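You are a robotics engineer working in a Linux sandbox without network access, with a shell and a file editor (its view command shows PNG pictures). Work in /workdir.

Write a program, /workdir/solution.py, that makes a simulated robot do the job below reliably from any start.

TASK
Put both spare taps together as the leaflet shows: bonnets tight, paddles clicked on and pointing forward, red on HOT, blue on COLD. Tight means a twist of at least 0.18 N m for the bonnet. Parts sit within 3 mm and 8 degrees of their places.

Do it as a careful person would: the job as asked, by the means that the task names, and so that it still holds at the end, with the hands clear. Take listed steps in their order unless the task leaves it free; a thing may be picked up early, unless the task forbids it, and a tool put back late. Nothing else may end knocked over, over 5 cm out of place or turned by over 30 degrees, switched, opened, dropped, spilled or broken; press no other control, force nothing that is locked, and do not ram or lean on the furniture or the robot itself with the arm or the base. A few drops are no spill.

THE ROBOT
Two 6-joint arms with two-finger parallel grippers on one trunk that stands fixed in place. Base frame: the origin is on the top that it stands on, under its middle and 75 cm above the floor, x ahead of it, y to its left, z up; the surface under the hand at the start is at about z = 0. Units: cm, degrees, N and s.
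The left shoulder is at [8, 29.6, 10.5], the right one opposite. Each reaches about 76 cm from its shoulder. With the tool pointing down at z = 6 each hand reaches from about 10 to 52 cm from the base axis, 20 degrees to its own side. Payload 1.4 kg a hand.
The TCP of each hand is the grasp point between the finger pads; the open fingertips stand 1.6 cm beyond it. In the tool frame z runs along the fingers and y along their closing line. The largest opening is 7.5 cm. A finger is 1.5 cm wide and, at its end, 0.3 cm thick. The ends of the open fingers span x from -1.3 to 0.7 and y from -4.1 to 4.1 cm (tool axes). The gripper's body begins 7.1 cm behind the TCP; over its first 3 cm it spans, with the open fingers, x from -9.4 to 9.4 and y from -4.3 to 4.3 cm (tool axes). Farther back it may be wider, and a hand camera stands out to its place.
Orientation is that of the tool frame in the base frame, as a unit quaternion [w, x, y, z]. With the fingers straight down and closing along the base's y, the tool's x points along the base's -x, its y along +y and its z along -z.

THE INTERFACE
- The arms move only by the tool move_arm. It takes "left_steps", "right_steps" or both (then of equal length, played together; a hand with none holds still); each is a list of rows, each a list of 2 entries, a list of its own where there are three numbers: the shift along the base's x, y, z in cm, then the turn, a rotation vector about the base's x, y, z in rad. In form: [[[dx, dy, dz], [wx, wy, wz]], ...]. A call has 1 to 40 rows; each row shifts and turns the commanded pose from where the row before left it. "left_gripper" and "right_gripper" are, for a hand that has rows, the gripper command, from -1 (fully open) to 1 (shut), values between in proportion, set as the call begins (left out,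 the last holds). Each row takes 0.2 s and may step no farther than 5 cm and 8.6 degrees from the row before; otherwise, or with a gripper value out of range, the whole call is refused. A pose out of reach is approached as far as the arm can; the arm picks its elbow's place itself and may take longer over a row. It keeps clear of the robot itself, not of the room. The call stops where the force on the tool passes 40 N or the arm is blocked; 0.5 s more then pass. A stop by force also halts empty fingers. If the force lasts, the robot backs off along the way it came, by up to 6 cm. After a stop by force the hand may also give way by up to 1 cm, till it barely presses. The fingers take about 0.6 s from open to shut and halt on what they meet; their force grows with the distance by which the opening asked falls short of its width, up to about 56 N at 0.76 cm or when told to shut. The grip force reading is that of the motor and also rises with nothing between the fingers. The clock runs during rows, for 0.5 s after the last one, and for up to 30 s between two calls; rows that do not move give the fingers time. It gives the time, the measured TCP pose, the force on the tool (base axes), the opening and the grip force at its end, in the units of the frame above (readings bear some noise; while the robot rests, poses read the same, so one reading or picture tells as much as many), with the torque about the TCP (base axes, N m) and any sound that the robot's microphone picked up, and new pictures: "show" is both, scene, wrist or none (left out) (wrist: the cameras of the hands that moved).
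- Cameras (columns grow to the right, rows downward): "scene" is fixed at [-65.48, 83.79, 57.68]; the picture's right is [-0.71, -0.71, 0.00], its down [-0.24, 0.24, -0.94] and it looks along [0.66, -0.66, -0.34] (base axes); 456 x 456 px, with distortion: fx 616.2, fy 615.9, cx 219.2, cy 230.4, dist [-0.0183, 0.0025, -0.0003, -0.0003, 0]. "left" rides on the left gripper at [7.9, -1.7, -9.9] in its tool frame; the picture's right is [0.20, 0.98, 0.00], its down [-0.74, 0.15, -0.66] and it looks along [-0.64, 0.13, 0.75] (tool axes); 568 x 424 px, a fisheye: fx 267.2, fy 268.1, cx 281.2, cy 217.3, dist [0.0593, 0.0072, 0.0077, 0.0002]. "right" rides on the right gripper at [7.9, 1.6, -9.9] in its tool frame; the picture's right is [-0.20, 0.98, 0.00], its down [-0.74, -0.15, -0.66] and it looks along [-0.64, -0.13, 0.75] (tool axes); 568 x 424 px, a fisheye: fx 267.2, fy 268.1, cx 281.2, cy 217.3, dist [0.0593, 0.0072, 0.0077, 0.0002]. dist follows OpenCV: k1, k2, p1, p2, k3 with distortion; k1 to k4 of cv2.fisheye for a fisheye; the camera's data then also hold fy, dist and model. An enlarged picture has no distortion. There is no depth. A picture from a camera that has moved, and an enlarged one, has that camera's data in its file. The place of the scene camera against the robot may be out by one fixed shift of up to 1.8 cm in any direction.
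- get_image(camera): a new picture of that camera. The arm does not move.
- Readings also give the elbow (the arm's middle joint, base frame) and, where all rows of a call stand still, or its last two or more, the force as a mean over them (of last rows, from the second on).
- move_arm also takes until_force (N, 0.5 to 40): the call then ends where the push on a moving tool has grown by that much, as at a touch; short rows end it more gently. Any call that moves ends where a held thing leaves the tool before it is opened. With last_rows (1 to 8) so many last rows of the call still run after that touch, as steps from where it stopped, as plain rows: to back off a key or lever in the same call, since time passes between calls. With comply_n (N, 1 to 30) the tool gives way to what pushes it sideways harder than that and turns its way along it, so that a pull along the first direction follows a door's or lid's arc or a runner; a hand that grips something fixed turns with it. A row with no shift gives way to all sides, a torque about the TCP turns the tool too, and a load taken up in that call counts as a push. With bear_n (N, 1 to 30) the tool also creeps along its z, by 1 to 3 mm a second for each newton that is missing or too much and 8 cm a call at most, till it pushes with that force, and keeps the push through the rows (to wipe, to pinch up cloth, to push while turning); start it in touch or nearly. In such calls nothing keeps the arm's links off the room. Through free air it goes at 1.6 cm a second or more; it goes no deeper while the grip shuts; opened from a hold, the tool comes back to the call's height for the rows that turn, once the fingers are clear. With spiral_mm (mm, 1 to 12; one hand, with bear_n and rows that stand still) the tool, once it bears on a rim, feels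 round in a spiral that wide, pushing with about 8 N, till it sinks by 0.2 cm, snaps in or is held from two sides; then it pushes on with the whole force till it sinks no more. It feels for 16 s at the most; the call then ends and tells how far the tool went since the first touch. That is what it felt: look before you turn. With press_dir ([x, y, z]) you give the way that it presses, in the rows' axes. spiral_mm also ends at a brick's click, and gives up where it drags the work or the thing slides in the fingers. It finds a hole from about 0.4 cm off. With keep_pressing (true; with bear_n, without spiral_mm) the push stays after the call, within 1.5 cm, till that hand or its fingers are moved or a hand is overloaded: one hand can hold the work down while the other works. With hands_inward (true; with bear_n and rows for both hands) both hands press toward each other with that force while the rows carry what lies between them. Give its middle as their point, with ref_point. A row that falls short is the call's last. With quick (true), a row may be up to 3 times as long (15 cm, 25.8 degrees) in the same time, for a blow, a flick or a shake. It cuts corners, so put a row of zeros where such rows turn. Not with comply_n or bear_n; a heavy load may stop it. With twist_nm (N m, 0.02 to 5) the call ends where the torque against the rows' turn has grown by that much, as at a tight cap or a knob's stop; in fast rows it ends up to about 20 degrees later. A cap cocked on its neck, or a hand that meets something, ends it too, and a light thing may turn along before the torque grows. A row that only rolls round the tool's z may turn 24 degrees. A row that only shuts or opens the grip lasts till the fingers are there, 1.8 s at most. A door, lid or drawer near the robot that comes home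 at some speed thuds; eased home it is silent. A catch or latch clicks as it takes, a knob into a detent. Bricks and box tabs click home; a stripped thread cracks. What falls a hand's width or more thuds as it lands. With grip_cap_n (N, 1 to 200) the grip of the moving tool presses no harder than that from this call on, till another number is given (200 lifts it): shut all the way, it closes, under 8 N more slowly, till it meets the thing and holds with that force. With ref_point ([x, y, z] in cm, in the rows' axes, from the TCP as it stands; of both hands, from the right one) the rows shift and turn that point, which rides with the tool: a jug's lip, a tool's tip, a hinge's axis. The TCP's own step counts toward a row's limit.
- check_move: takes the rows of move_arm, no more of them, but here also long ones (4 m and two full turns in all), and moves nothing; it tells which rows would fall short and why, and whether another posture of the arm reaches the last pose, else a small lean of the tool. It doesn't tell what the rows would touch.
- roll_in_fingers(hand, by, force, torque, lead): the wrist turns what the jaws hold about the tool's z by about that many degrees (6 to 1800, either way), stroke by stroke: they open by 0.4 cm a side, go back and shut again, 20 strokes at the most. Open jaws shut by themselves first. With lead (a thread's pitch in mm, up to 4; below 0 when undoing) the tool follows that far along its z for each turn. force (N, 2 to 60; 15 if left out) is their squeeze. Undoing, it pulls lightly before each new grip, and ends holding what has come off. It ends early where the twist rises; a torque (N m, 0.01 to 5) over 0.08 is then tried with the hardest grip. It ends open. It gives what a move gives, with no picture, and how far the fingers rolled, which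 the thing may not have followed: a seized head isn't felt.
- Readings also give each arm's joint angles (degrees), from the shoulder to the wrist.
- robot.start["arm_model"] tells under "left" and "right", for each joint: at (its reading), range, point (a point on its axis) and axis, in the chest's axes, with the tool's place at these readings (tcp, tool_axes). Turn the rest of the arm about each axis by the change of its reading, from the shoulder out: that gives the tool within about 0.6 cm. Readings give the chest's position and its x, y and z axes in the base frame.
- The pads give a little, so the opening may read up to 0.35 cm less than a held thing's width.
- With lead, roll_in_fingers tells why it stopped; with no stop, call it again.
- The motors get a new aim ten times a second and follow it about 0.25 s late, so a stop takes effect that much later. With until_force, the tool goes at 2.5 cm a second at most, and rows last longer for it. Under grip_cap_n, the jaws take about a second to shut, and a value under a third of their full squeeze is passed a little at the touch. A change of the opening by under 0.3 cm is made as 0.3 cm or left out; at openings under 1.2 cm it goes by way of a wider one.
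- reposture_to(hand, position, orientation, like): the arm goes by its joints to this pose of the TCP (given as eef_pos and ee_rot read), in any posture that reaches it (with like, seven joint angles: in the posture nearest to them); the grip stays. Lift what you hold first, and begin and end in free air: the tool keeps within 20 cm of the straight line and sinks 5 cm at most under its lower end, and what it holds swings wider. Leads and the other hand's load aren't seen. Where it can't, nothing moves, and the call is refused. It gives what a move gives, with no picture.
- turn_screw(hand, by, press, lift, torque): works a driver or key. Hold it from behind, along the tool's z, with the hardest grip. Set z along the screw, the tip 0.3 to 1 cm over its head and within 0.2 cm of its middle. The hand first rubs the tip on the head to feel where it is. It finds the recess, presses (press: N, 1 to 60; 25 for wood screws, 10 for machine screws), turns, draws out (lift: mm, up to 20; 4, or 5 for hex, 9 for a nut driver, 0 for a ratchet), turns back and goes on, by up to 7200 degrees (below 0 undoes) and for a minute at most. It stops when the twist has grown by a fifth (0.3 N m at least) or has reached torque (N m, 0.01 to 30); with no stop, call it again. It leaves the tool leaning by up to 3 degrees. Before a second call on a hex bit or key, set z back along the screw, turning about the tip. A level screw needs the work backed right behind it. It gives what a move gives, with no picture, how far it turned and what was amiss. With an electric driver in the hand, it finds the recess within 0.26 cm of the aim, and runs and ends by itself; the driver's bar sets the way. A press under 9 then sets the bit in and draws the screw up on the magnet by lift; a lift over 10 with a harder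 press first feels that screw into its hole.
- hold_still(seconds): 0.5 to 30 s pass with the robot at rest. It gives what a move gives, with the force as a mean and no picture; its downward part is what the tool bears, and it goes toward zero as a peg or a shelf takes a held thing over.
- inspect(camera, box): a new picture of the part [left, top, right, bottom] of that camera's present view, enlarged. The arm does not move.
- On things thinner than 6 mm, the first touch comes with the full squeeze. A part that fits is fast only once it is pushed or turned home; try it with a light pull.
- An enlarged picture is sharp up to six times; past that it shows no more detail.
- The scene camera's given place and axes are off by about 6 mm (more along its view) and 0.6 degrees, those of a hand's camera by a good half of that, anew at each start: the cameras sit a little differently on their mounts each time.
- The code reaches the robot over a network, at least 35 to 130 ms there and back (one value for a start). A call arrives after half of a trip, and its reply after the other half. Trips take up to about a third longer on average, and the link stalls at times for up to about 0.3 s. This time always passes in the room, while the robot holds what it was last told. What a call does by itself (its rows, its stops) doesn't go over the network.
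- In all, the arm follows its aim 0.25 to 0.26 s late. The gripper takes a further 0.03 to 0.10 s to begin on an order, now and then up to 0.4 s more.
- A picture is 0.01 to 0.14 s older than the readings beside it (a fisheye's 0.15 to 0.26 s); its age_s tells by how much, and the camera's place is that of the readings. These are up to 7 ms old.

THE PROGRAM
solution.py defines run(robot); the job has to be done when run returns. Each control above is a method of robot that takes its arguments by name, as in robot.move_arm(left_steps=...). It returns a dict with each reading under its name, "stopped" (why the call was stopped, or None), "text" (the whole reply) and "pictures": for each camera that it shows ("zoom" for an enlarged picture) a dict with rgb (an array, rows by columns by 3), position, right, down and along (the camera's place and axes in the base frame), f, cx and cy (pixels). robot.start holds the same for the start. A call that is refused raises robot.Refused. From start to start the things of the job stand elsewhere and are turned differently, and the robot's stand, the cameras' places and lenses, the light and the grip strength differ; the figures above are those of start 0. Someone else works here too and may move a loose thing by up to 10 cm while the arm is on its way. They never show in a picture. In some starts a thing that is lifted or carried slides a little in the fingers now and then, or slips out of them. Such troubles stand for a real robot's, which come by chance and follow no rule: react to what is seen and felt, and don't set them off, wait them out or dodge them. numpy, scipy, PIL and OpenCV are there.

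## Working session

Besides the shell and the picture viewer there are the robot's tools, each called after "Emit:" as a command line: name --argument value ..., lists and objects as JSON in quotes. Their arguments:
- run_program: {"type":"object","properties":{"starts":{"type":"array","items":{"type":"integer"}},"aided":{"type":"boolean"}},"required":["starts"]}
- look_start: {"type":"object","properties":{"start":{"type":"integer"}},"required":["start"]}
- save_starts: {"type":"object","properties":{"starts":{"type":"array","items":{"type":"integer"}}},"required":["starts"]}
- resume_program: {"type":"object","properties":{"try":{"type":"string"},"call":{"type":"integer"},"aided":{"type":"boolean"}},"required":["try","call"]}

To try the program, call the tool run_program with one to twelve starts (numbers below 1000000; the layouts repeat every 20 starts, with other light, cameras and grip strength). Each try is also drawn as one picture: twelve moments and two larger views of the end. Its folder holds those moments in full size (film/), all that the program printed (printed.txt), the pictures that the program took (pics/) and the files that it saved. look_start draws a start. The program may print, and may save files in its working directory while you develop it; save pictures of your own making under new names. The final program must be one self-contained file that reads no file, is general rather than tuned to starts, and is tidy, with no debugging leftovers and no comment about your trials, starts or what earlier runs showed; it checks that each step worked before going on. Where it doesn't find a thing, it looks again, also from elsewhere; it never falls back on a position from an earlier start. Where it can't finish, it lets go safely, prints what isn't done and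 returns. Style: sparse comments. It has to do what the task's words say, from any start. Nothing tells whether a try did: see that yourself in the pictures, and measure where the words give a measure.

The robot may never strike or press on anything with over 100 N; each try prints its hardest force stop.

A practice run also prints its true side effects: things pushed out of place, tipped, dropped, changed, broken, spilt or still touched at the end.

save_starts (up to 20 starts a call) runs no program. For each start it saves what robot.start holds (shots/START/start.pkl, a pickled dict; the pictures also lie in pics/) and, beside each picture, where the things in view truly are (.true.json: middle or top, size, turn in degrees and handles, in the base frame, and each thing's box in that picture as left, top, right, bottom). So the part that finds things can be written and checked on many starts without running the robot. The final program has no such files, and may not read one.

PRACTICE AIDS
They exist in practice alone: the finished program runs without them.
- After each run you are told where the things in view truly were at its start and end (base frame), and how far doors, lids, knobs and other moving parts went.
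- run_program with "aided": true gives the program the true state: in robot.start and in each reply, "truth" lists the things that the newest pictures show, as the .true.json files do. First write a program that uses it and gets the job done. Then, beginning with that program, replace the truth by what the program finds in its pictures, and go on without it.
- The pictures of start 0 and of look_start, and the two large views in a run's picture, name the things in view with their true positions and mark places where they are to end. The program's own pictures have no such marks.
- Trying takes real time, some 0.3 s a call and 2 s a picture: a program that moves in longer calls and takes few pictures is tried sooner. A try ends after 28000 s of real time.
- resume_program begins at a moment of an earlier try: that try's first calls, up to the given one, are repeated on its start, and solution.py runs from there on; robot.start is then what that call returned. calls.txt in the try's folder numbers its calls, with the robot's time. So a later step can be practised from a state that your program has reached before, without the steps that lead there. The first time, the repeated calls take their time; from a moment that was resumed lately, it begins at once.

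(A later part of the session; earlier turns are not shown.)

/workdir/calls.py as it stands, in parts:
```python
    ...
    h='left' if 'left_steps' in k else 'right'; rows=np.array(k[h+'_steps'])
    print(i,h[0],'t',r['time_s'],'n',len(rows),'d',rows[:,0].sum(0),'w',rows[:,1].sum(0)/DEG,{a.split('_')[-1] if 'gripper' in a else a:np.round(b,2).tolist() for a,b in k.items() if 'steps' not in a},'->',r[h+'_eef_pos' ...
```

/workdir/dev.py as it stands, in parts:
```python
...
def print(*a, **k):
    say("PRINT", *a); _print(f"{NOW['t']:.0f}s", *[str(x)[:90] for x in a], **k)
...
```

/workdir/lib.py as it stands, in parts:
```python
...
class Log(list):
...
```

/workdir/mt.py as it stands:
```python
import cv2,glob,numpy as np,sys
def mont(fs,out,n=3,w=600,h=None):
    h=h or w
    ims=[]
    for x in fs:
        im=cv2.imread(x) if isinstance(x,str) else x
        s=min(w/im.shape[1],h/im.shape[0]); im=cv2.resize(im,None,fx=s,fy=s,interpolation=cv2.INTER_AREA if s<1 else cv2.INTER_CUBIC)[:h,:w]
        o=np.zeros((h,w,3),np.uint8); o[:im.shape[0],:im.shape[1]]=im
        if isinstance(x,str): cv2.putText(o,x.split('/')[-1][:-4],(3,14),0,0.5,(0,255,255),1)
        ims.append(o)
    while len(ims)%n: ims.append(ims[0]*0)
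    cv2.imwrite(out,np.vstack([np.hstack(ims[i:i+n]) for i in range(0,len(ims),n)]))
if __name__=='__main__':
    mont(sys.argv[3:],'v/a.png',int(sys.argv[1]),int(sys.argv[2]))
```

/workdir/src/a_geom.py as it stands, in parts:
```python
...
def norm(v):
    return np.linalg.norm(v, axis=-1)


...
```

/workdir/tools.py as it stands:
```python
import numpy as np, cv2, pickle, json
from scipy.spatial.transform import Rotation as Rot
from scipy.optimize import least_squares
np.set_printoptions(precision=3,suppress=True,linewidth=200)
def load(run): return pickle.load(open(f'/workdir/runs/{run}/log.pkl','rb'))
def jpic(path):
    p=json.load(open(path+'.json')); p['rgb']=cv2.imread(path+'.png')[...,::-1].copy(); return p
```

Emit:
run_program --starts '[225,228,229,230,233,235,236,237]' --aided true

```text
start 225: the program ran to its end; ended at 912 s after 531 calls; force stops 0; side effects: none; picture: runs/023_start225/film.png
truly, at the start (base frame, cm): seal cup middle [24.9, 17.4, 1.5], turned -169.0 degrees; valve stem middle [22.7, 27.2, 2.7], turned 103.0 degrees; spring middle [35.0, 26.4, 1.2], turned 145.0 degrees; seal cup middle [20.7, 16.8, 1.5], turned 23.0 degrees; valve stem middle [27.5, -17.2, 2.7], turned 46.0 degrees; spring middle [16.5, -18.6, 1.2], turned 38.0 degrees; bonnet middle [29.7, 20.4, 1.8], turned -132.0 degrees; red paddle middle [18.9, -12.7, 1.3], turned 26.0 degrees; bonnet middle [30.0, -13.0, 1.8], turned -90.0 degrees; blue paddle middle [20.2, 38.3, 0.8], turned 153.0 degrees; leaflet middle [55.6, -21.7, 13.3], turned -97.0 degrees; tap holder middle [28.5, 2.0, 3.8], turned -90.0 degrees; tap kit board middle [28.5, 2.0, 0.7], turned -90.0 degrees; red hot water paddle middle [45.4, 45.1, 20.0], turned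 to -0.0 degrees (shut 0.0, open 20.0); drip tray grille middle [48.2, 40.2, 2.8], turned -92.0 degrees; drip tray middle [48.2, 40.2, 1.9], turned -92.0 degrees
truly, at the end (base frame, cm): valve stem middle [28.2, -3.0, 7.7], turned 62.0 degrees; bonnet middle [28.3, 7.0, 7.3], turned 121.0 degrees; red paddle middle [26.2, 7.0, 9.5], turned -90.0 degrees; bonnet middle [28.2, -3.0, 7.3], turned 171.0 degrees; blue paddle middle [26.2, -3.0, 9.5], turned -90.0 degrees; blue cold water paddle middle [45.0, 34.8, 20.0], turned to -0.0 degrees (shut 0.0, open 20.0); red hot water paddle middle [45.4, 45.1, 20.0], turned to -0.0 degrees (shut 0.0, open 20.0); drip tray grille middle [48.2, 40.2, 2.8], turned -92.0 degrees; dispenser plug middle [37.0, -62.5, 18.0], turned 180.0 degrees; drip tray middle [48.2, 40.2, 1.9], turned -92.0 degrees; leaflet middle [55.6, -21.7, 13.3], turned -97.0 degrees; water dispenser middle [59.0, 39.7, 19.3], turned -92.0 degrees; tap holder middle [28.4, 2.0, 3.8], turned -90.0 degrees; tap kit board middle [28.5, 2.0, 0.7], turned -90.0 degrees; grey and yellow cloth middle [57.3, 12.3, 1.1], its own corners [[49.1, 19.0, 0.3], [44.2, 19.5, 0.3], [55.0, 22.8, 0.3], [48.2, 15.5, 0.8]], 32% lying open
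truly, parts that move: red hot water paddle turns from 0 (shut) to 20 (open) degrees: -0 at the start, -0 to -0 on the way, -0 at the end; blue cold water paddle turns from 0 (shut) to 20 (open) degrees: -0 at the start, -0 to -0 on the way, -0 at the end
225s the valve stem did not go onto the HOT tap; trying again
321s the left arm finds no clear way; trying again
321s the left arm finds no clear way; trying again
321s the left arm finds no clear way; trying again
877s the blue paddle is not where it was; trying again
912s both taps are put together
912s real 2242 cpu 151 calls 531

start 228: the program ran to its end; ended at 904 s after 559 calls; force stops 0; side effects: none; picture: runs/023_start228/film.png
truly, at the start (base frame, cm): seal cup middle [27.7, -21.7, 1.5], turned -60.0 degrees; valve stem middle [22.1, 16.3, 2.7], turned 92.0 degrees; spring middle [24.0, 20.5, 1.2], turned 38.0 degrees; seal cup middle [22.8, -25.1, 1.5], turned -54.0 degrees; valve stem middle [25.5, -29.7, 2.7], turned 167.0 degrees; bonnet middle [32.5, 9.6, 1.8], turned -35.0 degrees; red paddle middle [19.2, -14.6, 1.3], turned -169.0 degrees; bonnet middle [31.9, -24.7, 1.8], turned -178.0 degrees; blue paddle middle [30.3, 20.3, 1.0], turned -22.0 degrees; leaflet middle [55.5, -35.2, 13.3], turned -88.0 degrees; red hot water paddle middle [45.4, 35.1, 20.0], turned to -0.0 degrees (shut 0.0, open 20.0); blue cold water paddle middle [45.0, 24.8, 20.0], turned to -0.0 degrees (shut 0.0, open 20.0); drip tray grille middle [48.2, 30.2, 2.8], turned -92.0 degrees; drip tray middle [48.2, 30.2, 1.9], turned -92.0 degrees; tap holder middle [28.5, -8.0, 3.8], turned -90.0 degrees; tap kit board middle [28.5, -8.0, 0.7], turned -90.0 degrees
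truly, at the end (base frame, cm): valve stem middle [28.3, -13.0, 7.7], turned 171.0 degrees; bonnet middle [28.3, -3.0, 7.3], turned -87.0 degrees; red paddle middle [26.2, -3.0, 9.5], turned -90.0 degrees; bonnet middle [28.3, -13.0, 7.3], turned 137.0 degrees; blue paddle middle [26.2, -13.0, 9.5], turned -90.0 degrees; red hot water paddle middle [45.4, 35.1, 20.0], turned to -0.0 degrees (shut 0.0, open 20.0); blue cold water paddle middle [45.0, 24.8, 20.0], turned to -0.0 degrees (shut 0.0, open 20.0); drip tray grille middle [48.2, 30.2, 2.8], turned -92.0 degrees; drip tray middle [48.2, 30.2, 1.9], turned -92.0 degrees; leaflet middle [55.5, -35.2, 13.3], turned -88.0 degrees; tap holder middle [28.5, -8.0, 3.8], turned -90.0 degrees; tap kit board middle [28.5, -8.0, 0.7], turned -90.0 degrees; dispenser plug middle [37.0, -72.5, 18.0], turned 180.0 degrees; water dispenser middle [59.0, 29.7, 19.3], turned -92.0 degrees; bottle seat middle [61.3, 29.6, 35.3], turned -92.0 degrees
truly, parts that move: red hot water paddle turns from 0 (shut) to 20 (open) degrees: -0 at the start, -0 to -0 on the way, -0 at the end; blue cold water paddle turns from 0 (shut) to 20 (open) degrees: -0 at the start, -0 to -0 on the way, -0 at the end
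213s the seal cup did not go onto the HOT tap; trying again
227s the seal cup did not go onto the HOT tap; trying again
269s the valve stem did not go onto the COLD tap; trying again
904s both taps are put together
904s real 2292 cpu 139 calls 559

start 229: the program ran to its end; ended at 831 s after 480 calls; force stops 0; side effects: none; picture: runs/023_start229/film.png
truly, at the start (base frame, cm): seal cup middle [25.7, -23.5, 1.5], turned -82.0 degrees; valve stem middle [34.2, 20.1, 2.7], turned -77.0 degrees; spring middle [24.0, 14.5, 1.2], turned 123.0 degrees; seal cup middle [21.1, -14.0, 1.5], turned -89.0 degrees; valve stem middle [22.0, -24.8, 2.7], turned -105.0 degrees; bonnet middle [33.5, 9.7, 1.8], turned 32.0 degrees; red paddle middle [31.6, -31.9, 1.3], turned 70.0 degrees; bonnet middle [30.0, -23.0, 1.8], turned -90.0 degrees; blue paddle middle [15.0, 15.7, 1.0], turned -179.0 degrees; red hot water paddle middle [45.4, 35.1, 20.0], turned to -0.0 degrees (shut 0.0, open 20.0); leaflet middle [59.5, -30.1, 13.3], turned -92.0 degrees; blue cold water paddle middle [45.0, 24.8, 20.0], turned to -0.0 degrees (shut 0.0, open 20.0); drip tray grille middle [48.2, 30.2, 2.8], turned -92.0 degrees; drip tray middle [48.2, 30.2, 1.9], turned -92.0 degrees; tap holder middle [28.5, -8.0, 3.8], turned -90.0 degrees; tap kit board middle [28.5, -8.0, 0.7], turned -90.0 degrees
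truly, at the end (base frame, cm): valve stem middle [28.2, -13.0, 7.7], turned -88.0 degrees; bonnet middle [28.3, -3.0, 7.3], turned -14.0 degrees; red paddle middle [26.2, -3.0, 9.5], turned -90.0 degrees; bonnet middle [28.3, -13.0, 7.3], turned -104.0 degrees; blue paddle middle [26.2, -13.0, 9.5], turned -90.0 degrees; red hot water paddle middle [45.4, 35.1, 20.0], turned to -0.0 degrees (shut 0.0, open 20.0); blue cold water paddle middle [45.0, 24.8, 20.0], turned to -0.0 degrees (shut 0.0, open 20.0); drip tray grille middle [48.2, 30.2, 2.8], turned -92.0 degrees; drip tray middle [48.2, 30.2, 1.9], turned -92.0 degrees; tap holder middle [28.5, -8.0, 3.8], turned -90.0 degrees; tap kit board middle [28.5, -8.0, 0.7], turned -90.0 degrees; leaflet middle [59.5, -30.1, 13.3], turned -92.0 degrees; dispenser plug middle [37.0, -72.5, 18.0], turned 180.0 degrees; water dispenser middle [59.0, 29.7, 19.3], turned -92.0 degrees; bottle seat middle [61.3, 29.6, 35.3], turned -92.0 degrees
truly, parts that move: red hot water paddle turns from 0 (shut) to 20 (open) degrees: -0 at the start, -0 to -0 on the way, -0 at the end; blue cold water paddle turns from 0 (shut) to 20 (open) degrees: -0 at the start, -0 to -0 on the way, -0 at the end
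156s the left arm finds no clear way; trying again
156s the left arm finds no clear way; trying again
156s the left arm finds no clear way; trying again
754s the left arm fell short; trying again
831s both taps are put together
831s real 2173 cpu 134 calls 480

start 230: the program ran to its end; ended at 788 s after 448 calls; force stops 0; side effects: none; picture: runs/023_start230/film.png
truly, at the start (base frame, cm): seal cup middle [19.5, 10.2, 1.5], turned 79.0 degrees; valve stem middle [24.6, 25.1, 2.7], turned -115.0 degrees; spring middle [34.8, 27.7, 1.2], turned -115.0 degrees; seal cup middle [21.0, 1.2, 1.5], turned -91.0 degrees; valve stem middle [21.8, -20.7, 2.7], turned 14.0 degrees; spring middle [17.4, -13.1, 1.2], turned -152.0 degrees; bonnet middle [28.9, 15.9, 1.8], turned 73.0 degrees; red paddle middle [30.0, -23.9, 1.3], turned -18.0 degrees; bonnet middle [30.0, -13.0, 1.8], turned -90.0 degrees; blue paddle middle [28.4, 33.6, 1.0], turned -147.0 degrees; leaflet middle [53.5, -20.9, 13.3], turned -92.0 degrees; blue cold water paddle middle [45.0, 34.8, 20.0], turned to -0.0 degrees (shut 0.0, open 20.0); tap holder middle [28.5, 2.0, 3.8], turned -90.0 degrees; drip tray grille middle [48.2, 40.2, 2.8], turned -92.0 degrees; tap kit board middle [28.5, 2.0, 0.7], turned -90.0 degrees; red hot water paddle middle [45.4, 45.1, 20.0], turned to -0.0 degrees (shut 0.0, open 20.0)
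truly, at the end (base frame, cm): valve stem middle [28.3, -3.0, 7.7], turned 46.0 degrees; bonnet middle [28.4, 7.0, 7.3], turned -49.0 degrees; red paddle middle [26.3, 7.0, 9.5], turned -90.0 degrees; bonnet middle [28.3, -3.0, 7.3], turned -97.0 degrees; blue paddle middle [26.2, -3.0, 9.5], turned -90.0 degrees; blue cold water paddle middle [45.0, 34.8, 20.0], turned to -0.0 degrees (shut 0.0, open 20.0); red hot water paddle middle [45.4, 45.1, 20.0], turned to -0.0 degrees (shut 0.0, open 20.0); drip tray grille middle [48.2, 40.2, 2.8], turned -92.0 degrees; dispenser plug middle [37.0, -62.5, 18.0], turned 180.0 degrees; drip tray middle [48.2, 40.2, 1.9], turned -92.0 degrees; leaflet middle [53.5, -20.9, 13.3], turned -92.0 degrees; water dispenser middle [59.0, 39.7, 19.3], turned -92.0 degrees; tap holder middle [28.5, 2.0, 3.8], turned -90.0 degrees; tap kit board middle [28.5, 2.0, 0.7], turned -90.0 degrees; cooler kit board middle [30.0, 18.5, -19.9], turned -90.0 degrees; bottle seat middle [61.3, 39.6, 35.3], turned -92.0 degrees
truly, parts that move: blue cold water paddle turns from 0 (shut) to 20 (open) degrees: -0 at the start, -0 to -0 on the way, -0 at the end; red hot water paddle turns from 0 (shut) to 20 (open) degrees: -0 at the start, -0 to -0 on the way, -0 at the end
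305s the left arm finds no clear way; trying again
788s both taps are put together
788s real 2095 cpu 107 calls 448

start 233: the program ran to its end; ended at 766 s after 415 calls; force stops 0; side effects: none; picture: runs/023_start233/film.png
truly, at the start (base frame, cm): seal cup middle [19.0, -3.7, 1.5], turned 78.0 degrees; valve stem middle [17.1, 12.9, 2.7], turned 21.0 degrees; spring middle [26.8, 13.6, 1.2], turned 76.0 degrees; seal cup middle [25.5, 5.9, 1.5], turned -72.0 degrees; valve stem middle [22.6, -29.1, 2.7], turned -26.0 degrees; spring middle [20.2, -12.2, 1.2], turned 25.0 degrees; bonnet middle [33.0, 7.2, 1.8], turned 104.0 degrees; red paddle middle [27.6, -30.0, 1.3], turned 21.0 degrees; bonnet middle [30.0, -23.0, 1.8], turned -90.0 degrees; blue paddle middle [30.2, 19.3, 1.2], turned -172.0 degrees; leaflet middle [59.1, -33.6, 13.3], turned -90.0 degrees; blue cold water paddle middle [45.0, 24.8, 20.0], turned to -0.0 degrees (shut 0.0, open 20.0); drip tray grille middle [48.2, 30.2, 2.8], turned -92.0 degrees; drip tray middle [48.2, 30.2, 1.9], turned -92.0 degrees; tap holder middle [28.5, -8.0, 3.8], turned -90.0 degrees; tap kit board middle [28.5, -8.0, 0.7], turned -90.0 degrees
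truly, at the end (base frame, cm): valve stem middle [28.3, -13.0, 7.7], turned 16.0 degrees; bonnet middle [28.3, -3.0, 7.3], turned -13.0 degrees; red paddle middle [26.2, -3.0, 9.5], turned -90.0 degrees; bonnet middle [28.2, -13.0, 7.3], turned -136.0 degrees; blue paddle middle [26.2, -13.0, 9.5], turned -90.0 degrees; red hot water paddle middle [45.4, 35.1, 20.0], turned to -0.0 degrees (shut 0.0, open 20.0); blue cold water paddle middle [45.0, 24.8, 20.0], turned to -0.0 degrees (shut 0.0, open 20.0); drip tray grille middle [48.2, 30.2, 2.8], turned -92.0 degrees; drip tray middle [48.2, 30.2, 1.9], turned -92.0 degrees; tap holder middle [28.5, -8.0, 3.8], turned -90.0 degrees; leaflet middle [59.1, -33.6, 13.3], turned -90.0 degrees; tap kit board middle [28.5, -8.0, 0.7], turned -90.0 degrees; dispenser plug middle [37.0, -72.5, 18.0], turned 180.0 degrees; water dispenser middle [59.0, 29.7, 19.3], turned -92.0 degrees; bottle seat middle [61.3, 29.6, 35.3], turned -92.0 degrees
truly, parts that move: blue cold water paddle turns from 0 (shut) to 20 (open) degrees: -0 at the start, -0 to -0 on the way, -0 at the end; red hot water paddle turns from 0 (shut) to 20 (open) degrees: -0 at the start, -0 to -0 on the way, -0 at the end
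766s both taps are put together
766s real 1951 cpu 106 calls 415

start 235: the program ran to its end; ended at 599 s after 375 calls; force stops 0; side effects: none; picture: runs/023_start235/film.png
truly, at the start (base frame, cm): seal cup middle [19.1, -20.9, 1.5], turned 3.0 degrees; valve stem middle [24.6, 1.2, 2.7], turned 130.0 degrees; spring middle [30.2, 13.7, 0.7], turned 81.0 degrees; seal cup middle [25.9, -47.4, 1.5], turned -23.0 degrees; valve stem middle [20.4, -33.3, 2.7], turned 14.0 degrees; spring middle [24.9, -41.3, 1.2], turned 77.0 degrees; bonnet middle [28.1, -8.7, 1.8], turned -78.0 degrees; red paddle middle [31.5, -46.5, 1.3], turned -90.0 degrees; bonnet middle [29.7, -40.5, 1.8], turned 47.0 degrees; blue paddle middle [22.3, 13.0, 0.8], turned 168.0 degrees; red hot water paddle middle [45.4, 20.1, 20.0], turned to -0.0 degrees (shut 0.0, open 20.0); blue cold water paddle middle [45.0, 9.8, 20.0], turned to -0.0 degrees (shut 0.0, open 20.0); drip tray grille middle [48.2, 15.2, 2.8], turned -92.0 degrees; drip tray middle [48.2, 15.2, 1.9], turned -92.0 degrees; water dispenser middle [59.0, 14.7, 19.3], turned -92.0 degrees; tap holder middle [28.5, -23.0, 3.8], turned -90.0 degrees
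truly, at the end (base frame, cm): seal cup middle [28.3, -18.0, 5.7], turned -35.0 degrees; valve stem middle [24.6, 1.2, 2.7], turned 131.0 degrees; spring middle [30.2, 13.7, 0.7], turned 81.0 degrees; seal cup middle [35.5, -29.3, 1.4], turned 129.0 degrees; valve stem middle [20.4, -33.3, 2.7], turned 14.0 degrees; spring middle [24.9, -41.3, 1.2], turned 77.0 degrees; bonnet middle [28.1, -8.7, 1.8], turned -78.0 degrees; red paddle middle [31.5, -46.5, 1.3], turned -90.0 degrees; bonnet middle [29.7, -40.5, 1.8], turned 47.0 degrees; blue paddle middle [22.3, 13.0, 0.8], turned 168.0 degrees; tap holder middle [28.5, -23.0, 3.8], turned -90.0 degrees; tap kit board middle [28.5, -23.0, 0.7], turned -90.0 degrees; red hot water paddle middle [45.4, 20.1, 20.0], turned to -0.0 degrees (shut 0.0, open 20.0); leaflet middle [54.7, -49.5, 13.3], turned -96.0 degrees; drip tray grille middle [48.2, 15.2, 2.8], turned -92.0 degrees; blue cold water paddle middle [45.0, 9.8, 20.0], turned to -0.0 degrees (shut 0.0, open 20.0)
truly, parts that move: red hot water paddle turns from 0 (shut) to 20 (open) degrees: -0 at the start, -0 to -0 on the way, -0 at the end; blue cold water paddle turns from 0 (shut) to 20 (open) degrees: -0 at the start, -0 to -0 on the way, -0 at the end
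101s stopped in row 13 (right hand): the held thing left the tool; trying again
143s no way found to get the part onto a tap; trying again
145s no way found to get the part onto a tap; trying again
222s no seal cup is to be had; trying again
222s no way found to get the part onto a tap; trying again
291s something is in the way of the fingers at the seal cup; trying again
362s no seal cup is to be had; trying again
362s no way found to get the part onto a tap; trying again
362s no way found to get the part onto a tap; trying again
441s no seal cup is to be had; trying again
441s no way found to get the part onto a tap; trying again
441s no way found to get the part onto a tap; trying again
518s no seal cup is to be had; trying again
518s no way found to get the part onto a tap; trying again
518s no way found to get the part onto a tap; trying again
594s no seal cup is to be had; trying again
594s no way found to get the part onto a tap; trying again
594s giving up: too many setbacks
599s not done: seal cup on COLD, valve stem on HOT, valve stem on COLD, spring on HOT, spring o
599s real 1367 cpu 250 calls 375

start 236: the program ran to its end; ended at 939 s after 564 calls; force stops 0; side effects: none; picture: runs/023_start236/film.png
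truly, at the start (base frame, cm): seal cup middle [16.8, 2.3, 1.5], turned 32.0 degrees; valve stem middle [26.8, 28.2, 2.7], turned 63.0 degrees; spring middle [34.5, 29.1, 1.2], turned -84.0 degrees; seal cup middle [18.6, -6.6, 1.5], turned -126.0 degrees; valve stem middle [18.8, -23.2, 2.7], turned -164.0 degrees; spring middle [17.5, -14.7, 1.2], turned -128.0 degrees; bonnet middle [28.5, 15.6, 1.8], turned 41.0 degrees; red paddle middle [27.1, -19.3, 1.3], turned -17.0 degrees; bonnet middle [31.4, -12.3, 1.8], turned -57.0 degrees; blue paddle middle [20.6, 33.4, 1.1], turned -154.0 degrees; leaflet middle [57.4, -21.4, 13.3], turned -82.0 degrees; blue cold water paddle middle [45.0, 34.8, 20.0], turned to -0.0 degrees (shut 0.0, open 20.0); tap holder middle [28.5, 2.0, 3.8], turned -90.0 degrees; tap kit board middle [28.5, 2.0, 0.7], turned -90.0 degrees; drip tray grille middle [48.2, 40.2, 2.8], turned -92.0 degrees; red hot water paddle middle [45.4, 45.1, 20.0], turned to -0.0 degrees (shut 0.0, open 20.0)
truly, at the end (base frame, cm): valve stem middle [28.2, -3.0, 7.7], turned -136.0 degrees; bonnet middle [28.4, 7.0, 7.3], turned -87.0 degrees; red paddle middle [26.3, 7.0, 9.5], turned -90.0 degrees; bonnet middle [28.3, -3.0, 7.3], turned -98.0 degrees; blue paddle middle [26.2, -3.0, 9.5], turned -90.0 degrees; blue cold water paddle middle [45.0, 34.8, 20.0], turned to -0.0 degrees (shut 0.0, open 20.0); red hot water paddle middle [45.4, 45.1, 20.0], turned to -0.0 degrees (shut 0.0, open 20.0); dispenser plug middle [37.0, -62.5, 18.0], turned 180.0 degrees; drip tray grille middle [48.2, 40.2, 2.8], turned -92.0 degrees; drip tray middle [48.2, 40.2, 1.9], turned -92.0 degrees; leaflet middle [57.4, -21.4, 13.3], turned -82.0 degrees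; water dispenser middle [59.0, 39.7, 19.3], turned -92.0 degrees; tap holder middle [28.5, 2.0, 3.8], turned -90.0 degrees; tap kit board middle [28.5, 2.0, 0.7], turned -90.0 degrees; grey and yellow cloth middle [57.3, 12.3, 1.1], its own corners [[49.1, 19.0, 0.3], [44.2, 19.5, 0.3], [55.0, 22.8, 0.3], [48.2, 15.5, 0.8]], 32% lying open
truly, parts that move: blue cold water paddle turns from 0 (shut) to 20 (open) degrees: -0 at the start, -0 to -0 on the way, -0 at the end; red hot water paddle turns from 0 (shut) to 20 (open) degrees: -0 at the start, -0 to -0 on the way, -0 at the end
815s the COLD bonnet is not tight yet; trying again
939s both taps are put together
939s real 2520 cpu 135 calls 564

start 237: the program ran to its end; ended at 799 s after 470 calls; force stops 0; side effects: none; picture: runs/023_start237/film.png
truly, at the start (base frame, cm): seal cup middle [21.0, -0.8, 1.5], turned 170.0 degrees; valve stem middle [17.7, 21.5, 2.2], turned -122.0 degrees; spring middle [32.3, 17.8, 1.2], turned -116.0 degrees; seal cup middle [16.7, 3.5, 1.5], turned -22.0 degrees; valve stem middle [21.0, -17.5, 2.7], turned -18.0 degrees; spring middle [23.5, -22.3, 1.2], turned 83.0 degrees; bonnet middle [30.0, 7.0, 1.8], turned -90.0 degrees; red paddle middle [26.8, -31.0, 1.3], turned -58.0 degrees; bonnet middle [30.1, -21.9, 1.8], turned -111.0 degrees; blue paddle middle [25.5, 18.6, 1.3], turned 12.0 degrees; red hot water paddle middle [45.4, 35.1, 20.0], turned to -0.0 degrees (shut 0.0, open 20.0); leaflet middle [56.0, -40.0, 13.3], turned -92.0 degrees; blue cold water paddle middle [45.0, 24.8, 20.0], turned to -0.0 degrees (shut 0.0, open 20.0); drip tray grille middle [48.2, 30.2, 2.8], turned -92.0 degrees; drip tray middle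 [48.2, 30.2, 1.9], turned -92.0 degrees; tap holder middle [28.5, -8.0, 3.8], turned -90.0 degrees
truly, at the end (base frame, cm): valve stem middle [28.2, -13.0, 7.7], turned -22.0 degrees; bonnet middle [28.3, -3.0, 7.3], turned -122.0 degrees; red paddle middle [26.2, -3.0, 9.5], turned -90.0 degrees; bonnet middle [28.2, -13.0, 7.3], turned -112.0 degrees; blue paddle middle [26.2, -13.0, 9.5], turned -90.0 degrees; red hot water paddle middle [45.4, 35.1, 20.0], turned to -0.0 degrees (shut 0.0, open 20.0); blue cold water paddle middle [45.0, 24.8, 20.0], turned to -0.0 degrees (shut 0.0, open 20.0); drip tray grille middle [48.2, 30.2, 2.8], turned -92.0 degrees; drip tray middle [48.2, 30.2, 1.9], turned -92.0 degrees; leaflet middle [56.0, -40.0, 13.3], turned -92.0 degrees; tap holder middle [28.5, -8.0, 3.8], turned -90.0 degrees; tap kit board middle [28.5, -8.0, 0.7], turned -90.0 degrees; heat sink middle [29.0, 35.5, -19.2], turned -90.0 degrees; dispenser plug middle [37.0, -72.5, 18.0], turned 180.0 degrees; water dispenser middle [59.0, 29.7, 19.3], turned -92.0 degrees; insulating frame middle [41.5, 39.5, -19.6], turned -90.0 degrees
truly, parts that move: red hot water paddle turns from 0 (shut) to 20 (open) degrees: -0 at the start, -0 to -0 on the way, -0 at the end; blue cold water paddle turns from 0 (shut) to 20 (open) degrees: -0 at the start, -0 to -0 on the way, -0 at the end
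799s both taps are put together
799s real 2115 cpu 113 calls 470
```

```bash
cd /workdir; sed -n '/insist fit/,$p' runs/023_start235/trace.txt | cut -c1-190 | grep -v "board\|  map" | head -90
```

```text
[54 c54 78s] ==== insist fit ['seal cup']
[57 c57 78s]  choose right cost 0.0 G [ 26.08 -47.14   3.24] yaw -40 pitch -0  seal cup [ 26.08 -47.14   1.54] lean 0 yaw 0 sc 0.87
[60 c60 87s]   sight 60 seal cup 0.89; red paddle 0.86
[60 c60 87s]   relocate 60 seal cup [ 26.1  -47.1    1.61] lean 0 yaw -0 sc 0.89 [0.18 0.4  0.61]
[60 c60 87s]   relocate 60 red paddle [ 31.66 -46.19   1.3 ] lean 0 yaw -180 sc 0.87 [ 0.77 -0.29 -0.49]
[61 c61 87s]   relocate 61 seal cup [ 26.14 -47.14   1.61] lean 0 yaw -0 sc 0.93 [ 0.44 -0.36  0.13]
[61 c61 87s]  choose right cost 0.0 G [ 26.14 -47.14   3.31] yaw -40 pitch -0  seal cup [ 26.14 -47.14   1.61] lean 0 yaw -0 sc 0.89
[63 c63 91s]   relocate 63 seal cup [ 26.12 -47.09   1.6 ] lean 0 yaw -0 sc 0.94 [-0.29  0.5  -0.16]
[64 c64 92s]   lower left -0.06 z 3.23 F [-0.2, -0.2, 0.9]
[65 c65 96s]   close 1.62 4.20 F [-1.0, 1.1, 0.2]
[66 c66 96s]   held 66 True 0.86 open 1.62 mid [-0.06 -0.01  1.56] moved [-1.1  -0.13  0.08] [0.91 0.08 0.34]
[67 c67 98s]  insert right cost 0.0 G [ 28.29 -17.81   9.21] yaw 29 pitch 0 HOT
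[68 c68 101s]   stop/heard: stopped in row 13 (right hand): the held thing left the tool; the comm None
[68 c68 101s] PRINT stopped in row 13 (right hand): the held thing left the tool; trying again
[68 c68 101s]  recover
[71 c71 105s]  search seal cup
[74 c74 108s]   tap 74 COLD moved [ 0.52  0.45 -0.31] part None lean None
[74 c74 108s]   on_tap 74 None
[77 c77 113s]   sight 77 valve stem 0.88; red paddle 0.85; spring 0.69; seal cup 0.76; bonnet 0.90
[80 c80 113s]  choose right cost 1.2 G [ 19.21 -20.64   3.23] yaw 80 pitch -0  seal cup [ 19.21 -20.64   1.53] lean 0 yaw 0 sc 0.92
[84 c84 122s]   sight 84 seal cup 0.89
[84 c84 122s]   relocate 84 seal cup [ 19.18 -20.64   1.53] lean 0 yaw -0 sc 0.89 [-0.3  -0.   -0.05]
[85 c85 122s]   relocate 85 seal cup [ 19.19 -20.63   1.49] lean 0 yaw -0 sc 0.92 [ 0.12  0.19 -0.41]
[88 c88 122s]  choose right cost 1.3 G [ 19.19 -20.62   3.19] yaw 80 pitch -0  seal cup [ 19.19 -20.63   1.49] lean 0 yaw -0 sc 0.89
[90 c90 125s]   relocate 90 seal cup [ 19.14 -20.64   1.52] lean 0 yaw -0 sc 0.94 [-0.49 -0.17  0.3 ]
[91 c91 127s]   lower left -0.01 z 3.20 F [0.9, 0.5, 0.2]
[92 c92 130s]   close 1.56 5.00 F [0.1, -0.1, 0.2]
[93 c93 130s]   held 93 True 0.75 open 1.56 mid [-0.09 -0.    1.6 ] moved [-0.05 -0.03 -0.38] [ 0.04 -0.44 -0.04]
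[94 c94 132s]  insert right cost 0.2 G [ 28.28 -17.82   9.25] yaw 44 pitch -0 HOT
[98 c98 135s]   held 98 True 0.80 open 1.56 mid [-0.09 -0.    1.6 ] moved [-0.02 -0.01  0.07] [-0.09  0.05  0.04]
[98 c98 135s]   tap 98 HOT moved [ 0.28  0.22 -0.12] part [-0.35 -0.06 91.75] lean [-0.24 -0.08]
[100 c100 137s]   held 100 True 0.80 open 1.56 mid [-0.08  0.    1.57] moved [ 0.13  0.07 -0.33] [ 0.   -0.08 -0.11]
[100 c100 137s]   tap 100 HOT moved [-0.21  0.33 -0.06] part [-0.26 -0.86 76.19] lean [-0.05 -0.16]
[102 c102 138s]   held 102 True 0.81 open 1.56 mid [-0.08 -0.    1.58] moved [-0.02 -0.03  0.1 ] [ 0.01  0.01 -0.06]
[102 c102 138s]   tap 102 HOT moved [-0.3  0.4 -0.1] part [-0.5  -0.74 74.65] lean [ 0.16 -0.05]
[104 c104 139s]   held 104 True 0.80 open 1.56 mid [-0.08  0.    1.58] moved [ 0.01  0.01 -0.03] [-0.01 -0.01 -0.04]
[104 c104 139s]   tap 104 HOT moved [-0.03  0.43 -0.09] part [ 0.22 -0.27 74.49] lean [ 0.16 -0.06]
[105 c105 140s]   lower left 0.14 z 9.37 F [0.5, -0.1, -0.1]
[106 c106 140s]   held 106 True 0.79 open 1.56 mid [-0.08 -0.    1.59] moved [-0.07 -0.03  0.12] [ 0.06 -0.03  0.  ]
[109 c109 143s]   tap 109 HOT moved [-0.26  1.18  0.21] part None lean None
[109 c109 143s]   on_tap 109 (array([0.  , 0.01, 4.68]), 0.88, 'lean', 0, 'yaw', 0.0)
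[109 c109 143s] ==== insist fit ['seal cup']
[109 c109 143s] PRINT no way found to get the part onto a tap; trying again
[109 c109 143s]  recover
[110 c110 145s] PRINT no way found to get the part onto a tap; trying again
[110 c110 145s]  recover
[110 c110 145s]  search seal cup
[115 c115 155s]   sight 115 valve stem 0.72; blue paddle 0.89
[116 c116 155s]   sight 116 spring 0.46
[117 c117 155s]   sight 117 valve stem 0.75; bonnet 0.85
[122 c122 167s]   sight 122 spring 0.93
[123 c123 167s]   sight 123 spring 0.90; red paddle 0.87; bonnet 0.95
[124 c124 167s]   sight 124 
[127 c127 172s]   sight 127 
[130 c130 175s]   sight 130 valve stem 0.82; spring 0.68
[131 c131 175s]   sight 131 red paddle 0.80; spring 0.71; bonnet 0.90; spring 0.57; seal cup 0.75
[132 c132 175s]   sight 132 red paddle 0.82
[135 c135 182s]   sight 135 
[138 c138 186s]   sight 138 valve stem 0.78; spring 0.57; bonnet 0.84
[139 c139 186s]   sight 139 
[140 c140 186s]   sight 140 spring 0.61; bonnet 0.85; red paddle 0.82; seal cup 0.64
[143 c143 192s]   sight 143 seal cup 0.58
[146 c146 197s]   sight 146 valve stem 0.82; spring 0.32
[147 c147 197s]   sight 147 spring 0.32
[148 c148 197s]   sight 148 bonnet 0.85
[151 c151 204s]   sight 151 valve stem 0.77; bonnet 0.88
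[154 c154 207s]   sight 154 bonnet 0.81
[155 c155 207s]   sight 155 
[156 c156 207s]   sight 156 valve stem 0.78; blue paddle 0.76; spring 0.33
[159 c159 213s]   sight 159 
[162 c162 222s]   tap 162 COLD moved [ 0.55  0.44 -0.36] part None lean None
[162 c162 222s]   on_tap 162 None
[162 c162 222s] PRINT no seal cup is to be had; trying again
[162 c162 222s]  recover
[162 c162 222s] PRINT no way found to get the part onto a tap; trying again
[162 c162 222s]  recover
[162 c162 222s]  choose right cost 21.9 G [ 35.42 -29.21   2.57] yaw 39 pitch 15  seal cup [ 35.58 -29.08   1.46] lean 90 yaw 39 sc 0.75
[165 c165 256s]   sight 165 seal cup 0.78
[165 c165 256s]   relocate 165 seal cup [ 35.56 -29.06   1.41] lean 90 yaw 39 sc 0.78 [-0.24  0.23 -0.45]
[166 c166 256s]   relocate 166 seal cup [ 35.58 -29.04   1.4 ] lean 90 yaw 39 sc 0.80 [ 0.17  0.16 -0.16]
[166 c166 256s]  choose right cost 22.1 G [ 35.42 -29.17   2.51] yaw 39 pitch 15  seal cup [ 35.58 -29.04   1.4 ] lean 90 yaw 39 sc 0.78
[168 c168 288s]   relocate 168 seal cup [ 35.58 -28.88   1.38] lean 90 yaw 39 sc 0.89 [ 0.07  1.61 -0.16]
[169 c169 290s]   stop/heard: stopped in row 2 (right hand): the force on the tool changed by as muc None
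[170 c170 291s]   stop/heard: stopped in row 1 (right hand): the force on the tool changed by as muc None
[170 c170 291s]   lower left 0.48 z 2.97 F [0.9, 0.1, 2.4]
[170 c170 291s] PRINT something is in the way of the fingers at the seal cup; trying again
[170 c170 291s]  recover
[171 c171 292s]  search seal cup
[176 c176 303s]   sight 176 
[177 c177 303s]   sight 177 blue paddle 0.77
```

```bash
cd /workdir && for s in 225 229 230; do grep -n "no clear way" -B7 -A5 runs/023_start$s/trace.txt | cut -c1-190 | head -34; echo; done
```

```text
209-[249 c249 308s]   tap 249 COLD moved [ 0.34 -0.32 -0.14] part [ -0.51   0.47 103.17] lean [-0.04 -0.09]
210-[250 c250 311s]   lower left 0.11 z 9.40 F [1.6, 0.8, 0.8]
211-[251 c251 311s]   held 251 True 0.61 open 1.17 mid [-0.11 -0.01  1.29] moved [ 0. -0. -0.] [-0.  0.  0.]
212-[254 c254 315s]   tap 254 COLD moved [ 0.31  0.31 -0.13] part None lean None
213-[254 c254 315s]   on_tap 254 (array([-0.21, -0.16,  7.09]), 0.64, 'lean', 0, 'yaw', 0.0)
214-[254 c254 315s] ==== insist fit ['spring']
215-[254 c254 315s]  choose left cost 4.1 G [35.05 26.    2.63] yaw -68 pitch -15  spring [34.98 26.16  1.2 ] lean 0 yaw 0 sc 0.57
216:[255 c255 321s] PRINT the left arm finds no clear way; trying again
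217-[255 c255 321s]  recover
218-[255 c255 321s]  choose left cost 4.4 G [35.05 26.    2.63] yaw -68 pitch -15  spring [34.98 26.16  1.2 ] lean 0 yaw 0 sc 0.57
219:[255 c255 321s] PRINT the left arm finds no clear way; trying again
220-[255 c255 321s]  recover
221-[255 c255 321s]  choose left cost 5.0 G [35.05 26.    2.63] yaw -68 pitch -15  spring [34.98 26.16  1.2 ] lean 0 yaw 0 sc 0.57
222:[255 c255 321s] PRINT the left arm finds no clear way; trying again
223-[255 c255 321s]  recover
224-[255 c255 321s]  choose left cost 6.1 G [34.96 25.99  2.63] yaw -98 pitch -15  spring [34.98 26.16  1.2 ] lean 0 yaw 0 sc 0.57
225-[258 c258 338s]   board 258 left True 0.93 110 moved mm/deg [-0.06  0.71 -0.32] [ 0.03 -0.37 -0.24]
226-[259 c259 338s]   sight 259 spring 0.75
227-[259 c259 338s]   relocate 259 spring [35.   26.05  1.19] lean 0 yaw 0 sc 0.75 [ 0.16 -1.06 -0.14]

104-[121 c121 148s]   stop/heard: stopped in row 2 (right hand): the force on the tool changed by as muc None
105-[121 c121 148s]   lower left 0.17 z 9.73 F [-1.7, 0.0, 1.1]
106-[122 c122 148s]   held 122 True 0.87 open 0.53 mid [-0.01 -0.    1.92] moved [-0.02  0.01 -0.04] [ 0.1  -0.15  0.  ]
107-[125 c125 151s]   tap 125 COLD moved [-0.22  0.58 -0.06] part None lean None
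108-[125 c125 151s]   on_tap 125 (array([-0.06, -0.03,  5.58]), 0.84, 'lean', 0, 'yaw', -0.0)
109-[125 c125 151s] ==== insist fit ['valve stem']
110-[125 c125 151s]  choose left cost 4.1 G [34.41 19.81  4.77] yaw -79 pitch -15  valve stem [34.38 19.98  2.72] lean 0 yaw 0 sc 0.70
111:[126 c126 156s] PRINT the left arm finds no clear way; trying again
112-[126 c126 156s]  recover
113-[126 c126 156s]  choose left cost 4.5 G [34.41 19.81  4.77] yaw -79 pitch -15  valve stem [34.38 19.98  2.72] lean 0 yaw 0 sc 0.70
114:[126 c126 156s] PRINT the left arm finds no clear way; trying again
115-[126 c126 156s]  recover
116-[126 c126 156s]  choose left cost 4.8 G [34.41 19.81  4.77] yaw -79 pitch -15  valve stem [34.38 19.98  2.72] lean 0 yaw 0 sc 0.70
117:[126 c126 156s] PRINT the left arm finds no clear way; trying again
118-[126 c126 156s]  recover
119-[126 c126 156s]  choose left cost 5.5 G [34.15 20.25  4.74] yaw -49 pitch 30  valve stem [34.38 19.98  2.72] lean 0 yaw 0 sc 0.70
120-[131 c131 168s]   board 131 left True 0.92 115 moved mm/deg [-2.01  2.3  -2.54] [ 0.21 -0.52  0.07]
121-[132 c132 168s]   sight 132 valve stem 0.87
122-[132 c132 168s]   relocate 132 valve stem [34.27 20.    2.74] lean 0 yaw 0 sc 0.87 [-1.08  0.18  0.16]

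186-[224 c224 292s]   tap 224 COLD moved [ 0.17 -0.1   0.02] part [  0.2   -0.06 103.81] lean [-0.    0.01]
187-[225 c225 295s]   lower left 0.11 z 9.42 F [0.0, 1.2, 0.5]
188-[226 c226 295s]   held 226 True 0.48 open 1.19 mid [ 0.05 -0.01  1.32] moved [0. 0. 0.] [0. 0. 0.]
189-[229 c229 299s]   tap 229 COLD moved [0.14 0.82 0.95] part None lean None
190-[229 c229 299s]   on_tap 229 (array([-0.16, -0.2 ,  6.98]), 0.54, 'lean', 0, 'yaw', -0.0)
191-[229 c229 299s] ==== insist fit ['spring']
192-[229 c229 299s]  choose left cost 4.1 G [35.21 26.76  2.64] yaw -81 pitch -15  spring [35.18 26.93  1.22] lean 0 yaw 0 sc 0.51
193:[230 c230 305s] PRINT the left arm finds no clear way; trying again
194-[230 c230 305s]  recover
195-[230 c230 305s]  choose left cost 4.4 G [35.17 26.76  2.64] yaw -96 pitch -15  spring [35.18 26.93  1.22] lean 0 yaw 0 sc 0.51
196-[233 c233 314s]   board 233 left True 0.86 102 moved mm/deg [-0.44  1.13 -0.45] [-0.04 -0.2  -0.07]
197-[234 c234 314s]   sight 234 spring 0.69
198-[234 c234 314s]   relocate 234 spring [35.14 26.85  1.2 ] lean 0 yaw 0 sc 0.69 [-0.49 -0.8  -0.14]
```

```bash
cd /workdir && cat lib.py | head -60; ls runs | tr '\n' ' '; python3 - <<'E'
from lib import *
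L=Log('023_start235')
for i,e in enumerate(L):
    t=e[2].get('truth')
    if t and i>75: print(i,t[:3]); break
E
```

```text
from tools import *
import glob
for f in sorted(glob.glob('/workdir/src/[a-z]_*.py')): exec(compile(open(f).read(),f,'exec'))
from mt import mont
def overlay(v,items,k=1,gam=.7):
    im=(255*(v.rgb[...,::-1]/255.)**gam).astype(np.uint8)
    im=cv2.resize(im,None,fx=k,fy=k,interpolation=cv2.INTER_CUBIC) if k!=1 else im.copy()
    for it in items:
        shape,T=it[:2]; _,uv,n=v.outline(shape,T,*it[2:])
        for p in uv: cv2.circle(im,tuple(np.round(((p+.5)*k-.5)*16).astype(int)),12,(0,255,255),-1,cv2.LINE_AA,4)
    return im
class FakeRobot:
    def __init__(s,start): s.start=start
class Log(list):
    def __init__(s,run):
        d=glob.glob(f'/workdir/runs/{run}*')[0] if not run.startswith('/') else run
        s.dir=d; super().__init__(pickle.load(open(d+'/log.pkl','rb')))
    def pic(s,i,key=None):
        ps=s[i][2]['pictures']; p=dict(ps[key] if key else list(ps.values())[0])
        if 'at' in p:
            with open(s.dir+'/blob.bin','rb') as f: f.seek(p['at'][0]); p['png']=np.frombuffer(f.read(p['at'][1]),np.uint8)
        if 'rgb' not in p: p['rgb']=cv2.imdecode(p['png'],1)
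        return p
    def view(s,i):
        m=s[i][2]['view']; v=View(s.pic(i),m['T'].copy(),placed(m['tool'],hand_solids(m['opening']))); v.tool=m['tool']; v.meta=m; v.index=i; return v
    def views(s): return [i for i,e in enumerate(s) if 'view' in e[2]]
    def notes(s,tag=None): return [(i,e[1]) for i,e in enumerate(s) if e[0]=='note' and (tag is None or e[1]['tag']==tag)]
    def start(s):
        r=dict(s[0][2]); r['pictures']={k:s.pic(0,k) for k in r['pictures']}; return r
def bgr(v,gam=.7): return (255*(v.rgb[...,::-1]/255.)**gam).astype(np.uint8)
def tag(im,t):
    im=np.ascontiguousarray(im); cv2.putText(im,str(t),(4,20),0,.7,(0,255,255),2); return im
def truths(L,upto=None):
    out={}
    for e in L[:upto]:
        t=e[2].get('truth') or []
        if isinstance(t,dict): t=sum((v['things'] if isinstance(v,dict) else v for v in t.values()),[])
        for th in t:
            l=out.setdefault(th['name'],[])
            if not any(norm(np.array(o['centre'])-th['centre'])<1 for o in l): l.append(th)
    return out
class Replay:
    class Refused(Exception): pass
    def __init__(s,L): s.L=L; s.i=0; s.start=L.start()
    def __getattr__(s,name):
        def call(**k):
            s.i+=1
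            while s.L[s.i][0] in ('note',): s.i+=1
            assert s.L[s.i][0]==name,(s.i,name,s.L[s.i][0])
            r=dict(s.L[s.i][2]); r['pictures']={key:s.L.pic(s.i,key) for key in r['pictures']}; return r
        return call
class _Cal:
    def __init__(s,p): s.place=p
    board=Calibration.board
def scene_of(st):
    sc=Scene(_Cal(st['place'])); sc.holder_on_board=st['hob']; sc.fitted={n:[KINDS[k] for k in l] for n,l in st['fitted'].items()}
    for p in st['things']:
        t=Thing(KINDS[p[0]],p[1],p[2],p[3]); t.trust,t.misses=p[4:]; sc.things.append(t)
    return sc
002_start1 003_start15 004_start0 005_start0 005_start1 006_start4 007_start4 008_start1 008_start4 009_start24 010_start24 011_start24 012_start24 013_start24 014_start24 015_start24 016_start20 016_start23 016_start32 016_start34 016_start38 016_start39 017_start103 017_start117 018_start117 019_start200 019_start201 019_start202 019_start204 019_start206 019_start212 019_start214 019_start218 020_start223 020_start225 020_start227 020_start228 020_start229 020_start230 020_start231 020_start233 021_start230 022_start230 023_start225 023_start228 023_start229 023_start230 023_start233 023_start235 023_start236 023_start237 76 [{'name': 'seal cup', 'centre': [19.1, -20.9, 1.5], 'size': [1.9, 1.9, 2.0], 'yaw': 3.0, 'tilt': 0, 'foot_top_z': [0.5, 2.5]}, {'name': 'valve stem', 'centre': [24.6, 1.2, 2.7], 'size': [1.7, 1.7, 4.4], 'yaw': 131.0, 'tilt': 0, 'foot_top_z': [0.5, 4.9]}, {'name': 'spring', 'centre': [30.2, 13.7, 0.7], 'size': [1.2, 1.2, 1.4], 'yaw': 81.0, 'tilt': 0, 'foot_top_z': [0.0, 1.4]}]
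```

```bash
cd /workdir && cat > t53.py <<'E'
from lib import *
import sys,re
np.set_printoptions(precision=1,suppress=True,linewidth=200)
for d in sorted(glob.glob('/workdir/runs/0*_start*')):
    if int(d.split('/')[-1][:3])<int(sys.argv[1]): continue
    try: L=Log(d)
    except Exception: continue
    hy=None; held=None; seen=[]
    for i,(n,k,r) in enumerate(L):
        for t in r.get('truth') or []:
            if t['name']=='tap holder': hy=t['centre'][1]
        m=r.get('view')
        if m and m.get('held'): held=m['held'][0]
        if 'left the tool' in str(r.get('stopped')):
            known=[t for e in L[:i] for t in e[2].get('truth') or [] if t['name']==held]
            new=next((t for e in L[i+1:] for t in e[2].get('truth') or [] if t['name']==held and all(norm(np.subtract(t['centre'],o['centre']))>.6 for o in known) and t['centre'][2]<4.5),None)
            h='left' if 'left hand' in r['stopped'] else 'right'
            print(d.split('/')[-1],i,held,'from',np.subtract(r[h+'_eef_pos'],[28.5,hy or 0,0]),'->',new and (np.subtract(new['centre'],[28.5,hy or 0,0]),'tilt',new['tilt']))
E
timeout 500 python3 t53.py 9
```

```text
014_start24 74 None from [1.  8.1 9. ] -> None
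017_start103 107 seal cup from [-0.5  5.6 12.4] -> (array([-3.7,  7.7,  2.6]), 'tilt', 0)
017_start117 400 bonnet from [ -4.3 -12.4  10.6] -> (array([ -5. , -12.1,   2.2]), 'tilt', 90)
019_start201 620 red paddle from [-10.6   5.6  12.5] -> (array([-10.7,   6.4,   1.3]), 'tilt', 0)
019_start206 271 spring from [-2.9  9.9 12.8] -> (array([-5.2, 14.1,  1.2]), 'tilt', 0)
019_start212 506 blue paddle from [-7.2 14.7  8.7] -> (array([-6.8, 17.2,  1.5]), 'tilt', 13)
020_start223 82 seal cup from [-0.9  6.1 12.2] -> (array([-7.2, 10.6,  1.4]), 'tilt', 90)
020_start228 267 spring from [ -3.6 -17.4  10.1] -> (array([-10.2,   8.2,   1.3]), 'tilt', 1)
020_start228 481 bonnet from [ 3.4 15.9 15.4] -> None
020_start228 603 blue paddle from [ 2.7 30.1 14.4] -> (array([ 4.5, 35.8,  0.8]), 'tilt', 0)
020_start229 152 valve stem from [-0.9  4.4 13.1] -> (array([ 1.5, 14.4,  1.2]), 'tilt', 101)
020_start230 193 spring from [ 0.2 -5.9 14.1] -> (array([-2.2, -6.6,  2.3]), 'tilt', 0)
023_start235 68 seal cup from [ 2.8 -2.8 10.8] -> (array([ 7. , -6.3,  1.4]), 'tilt', 90)
```

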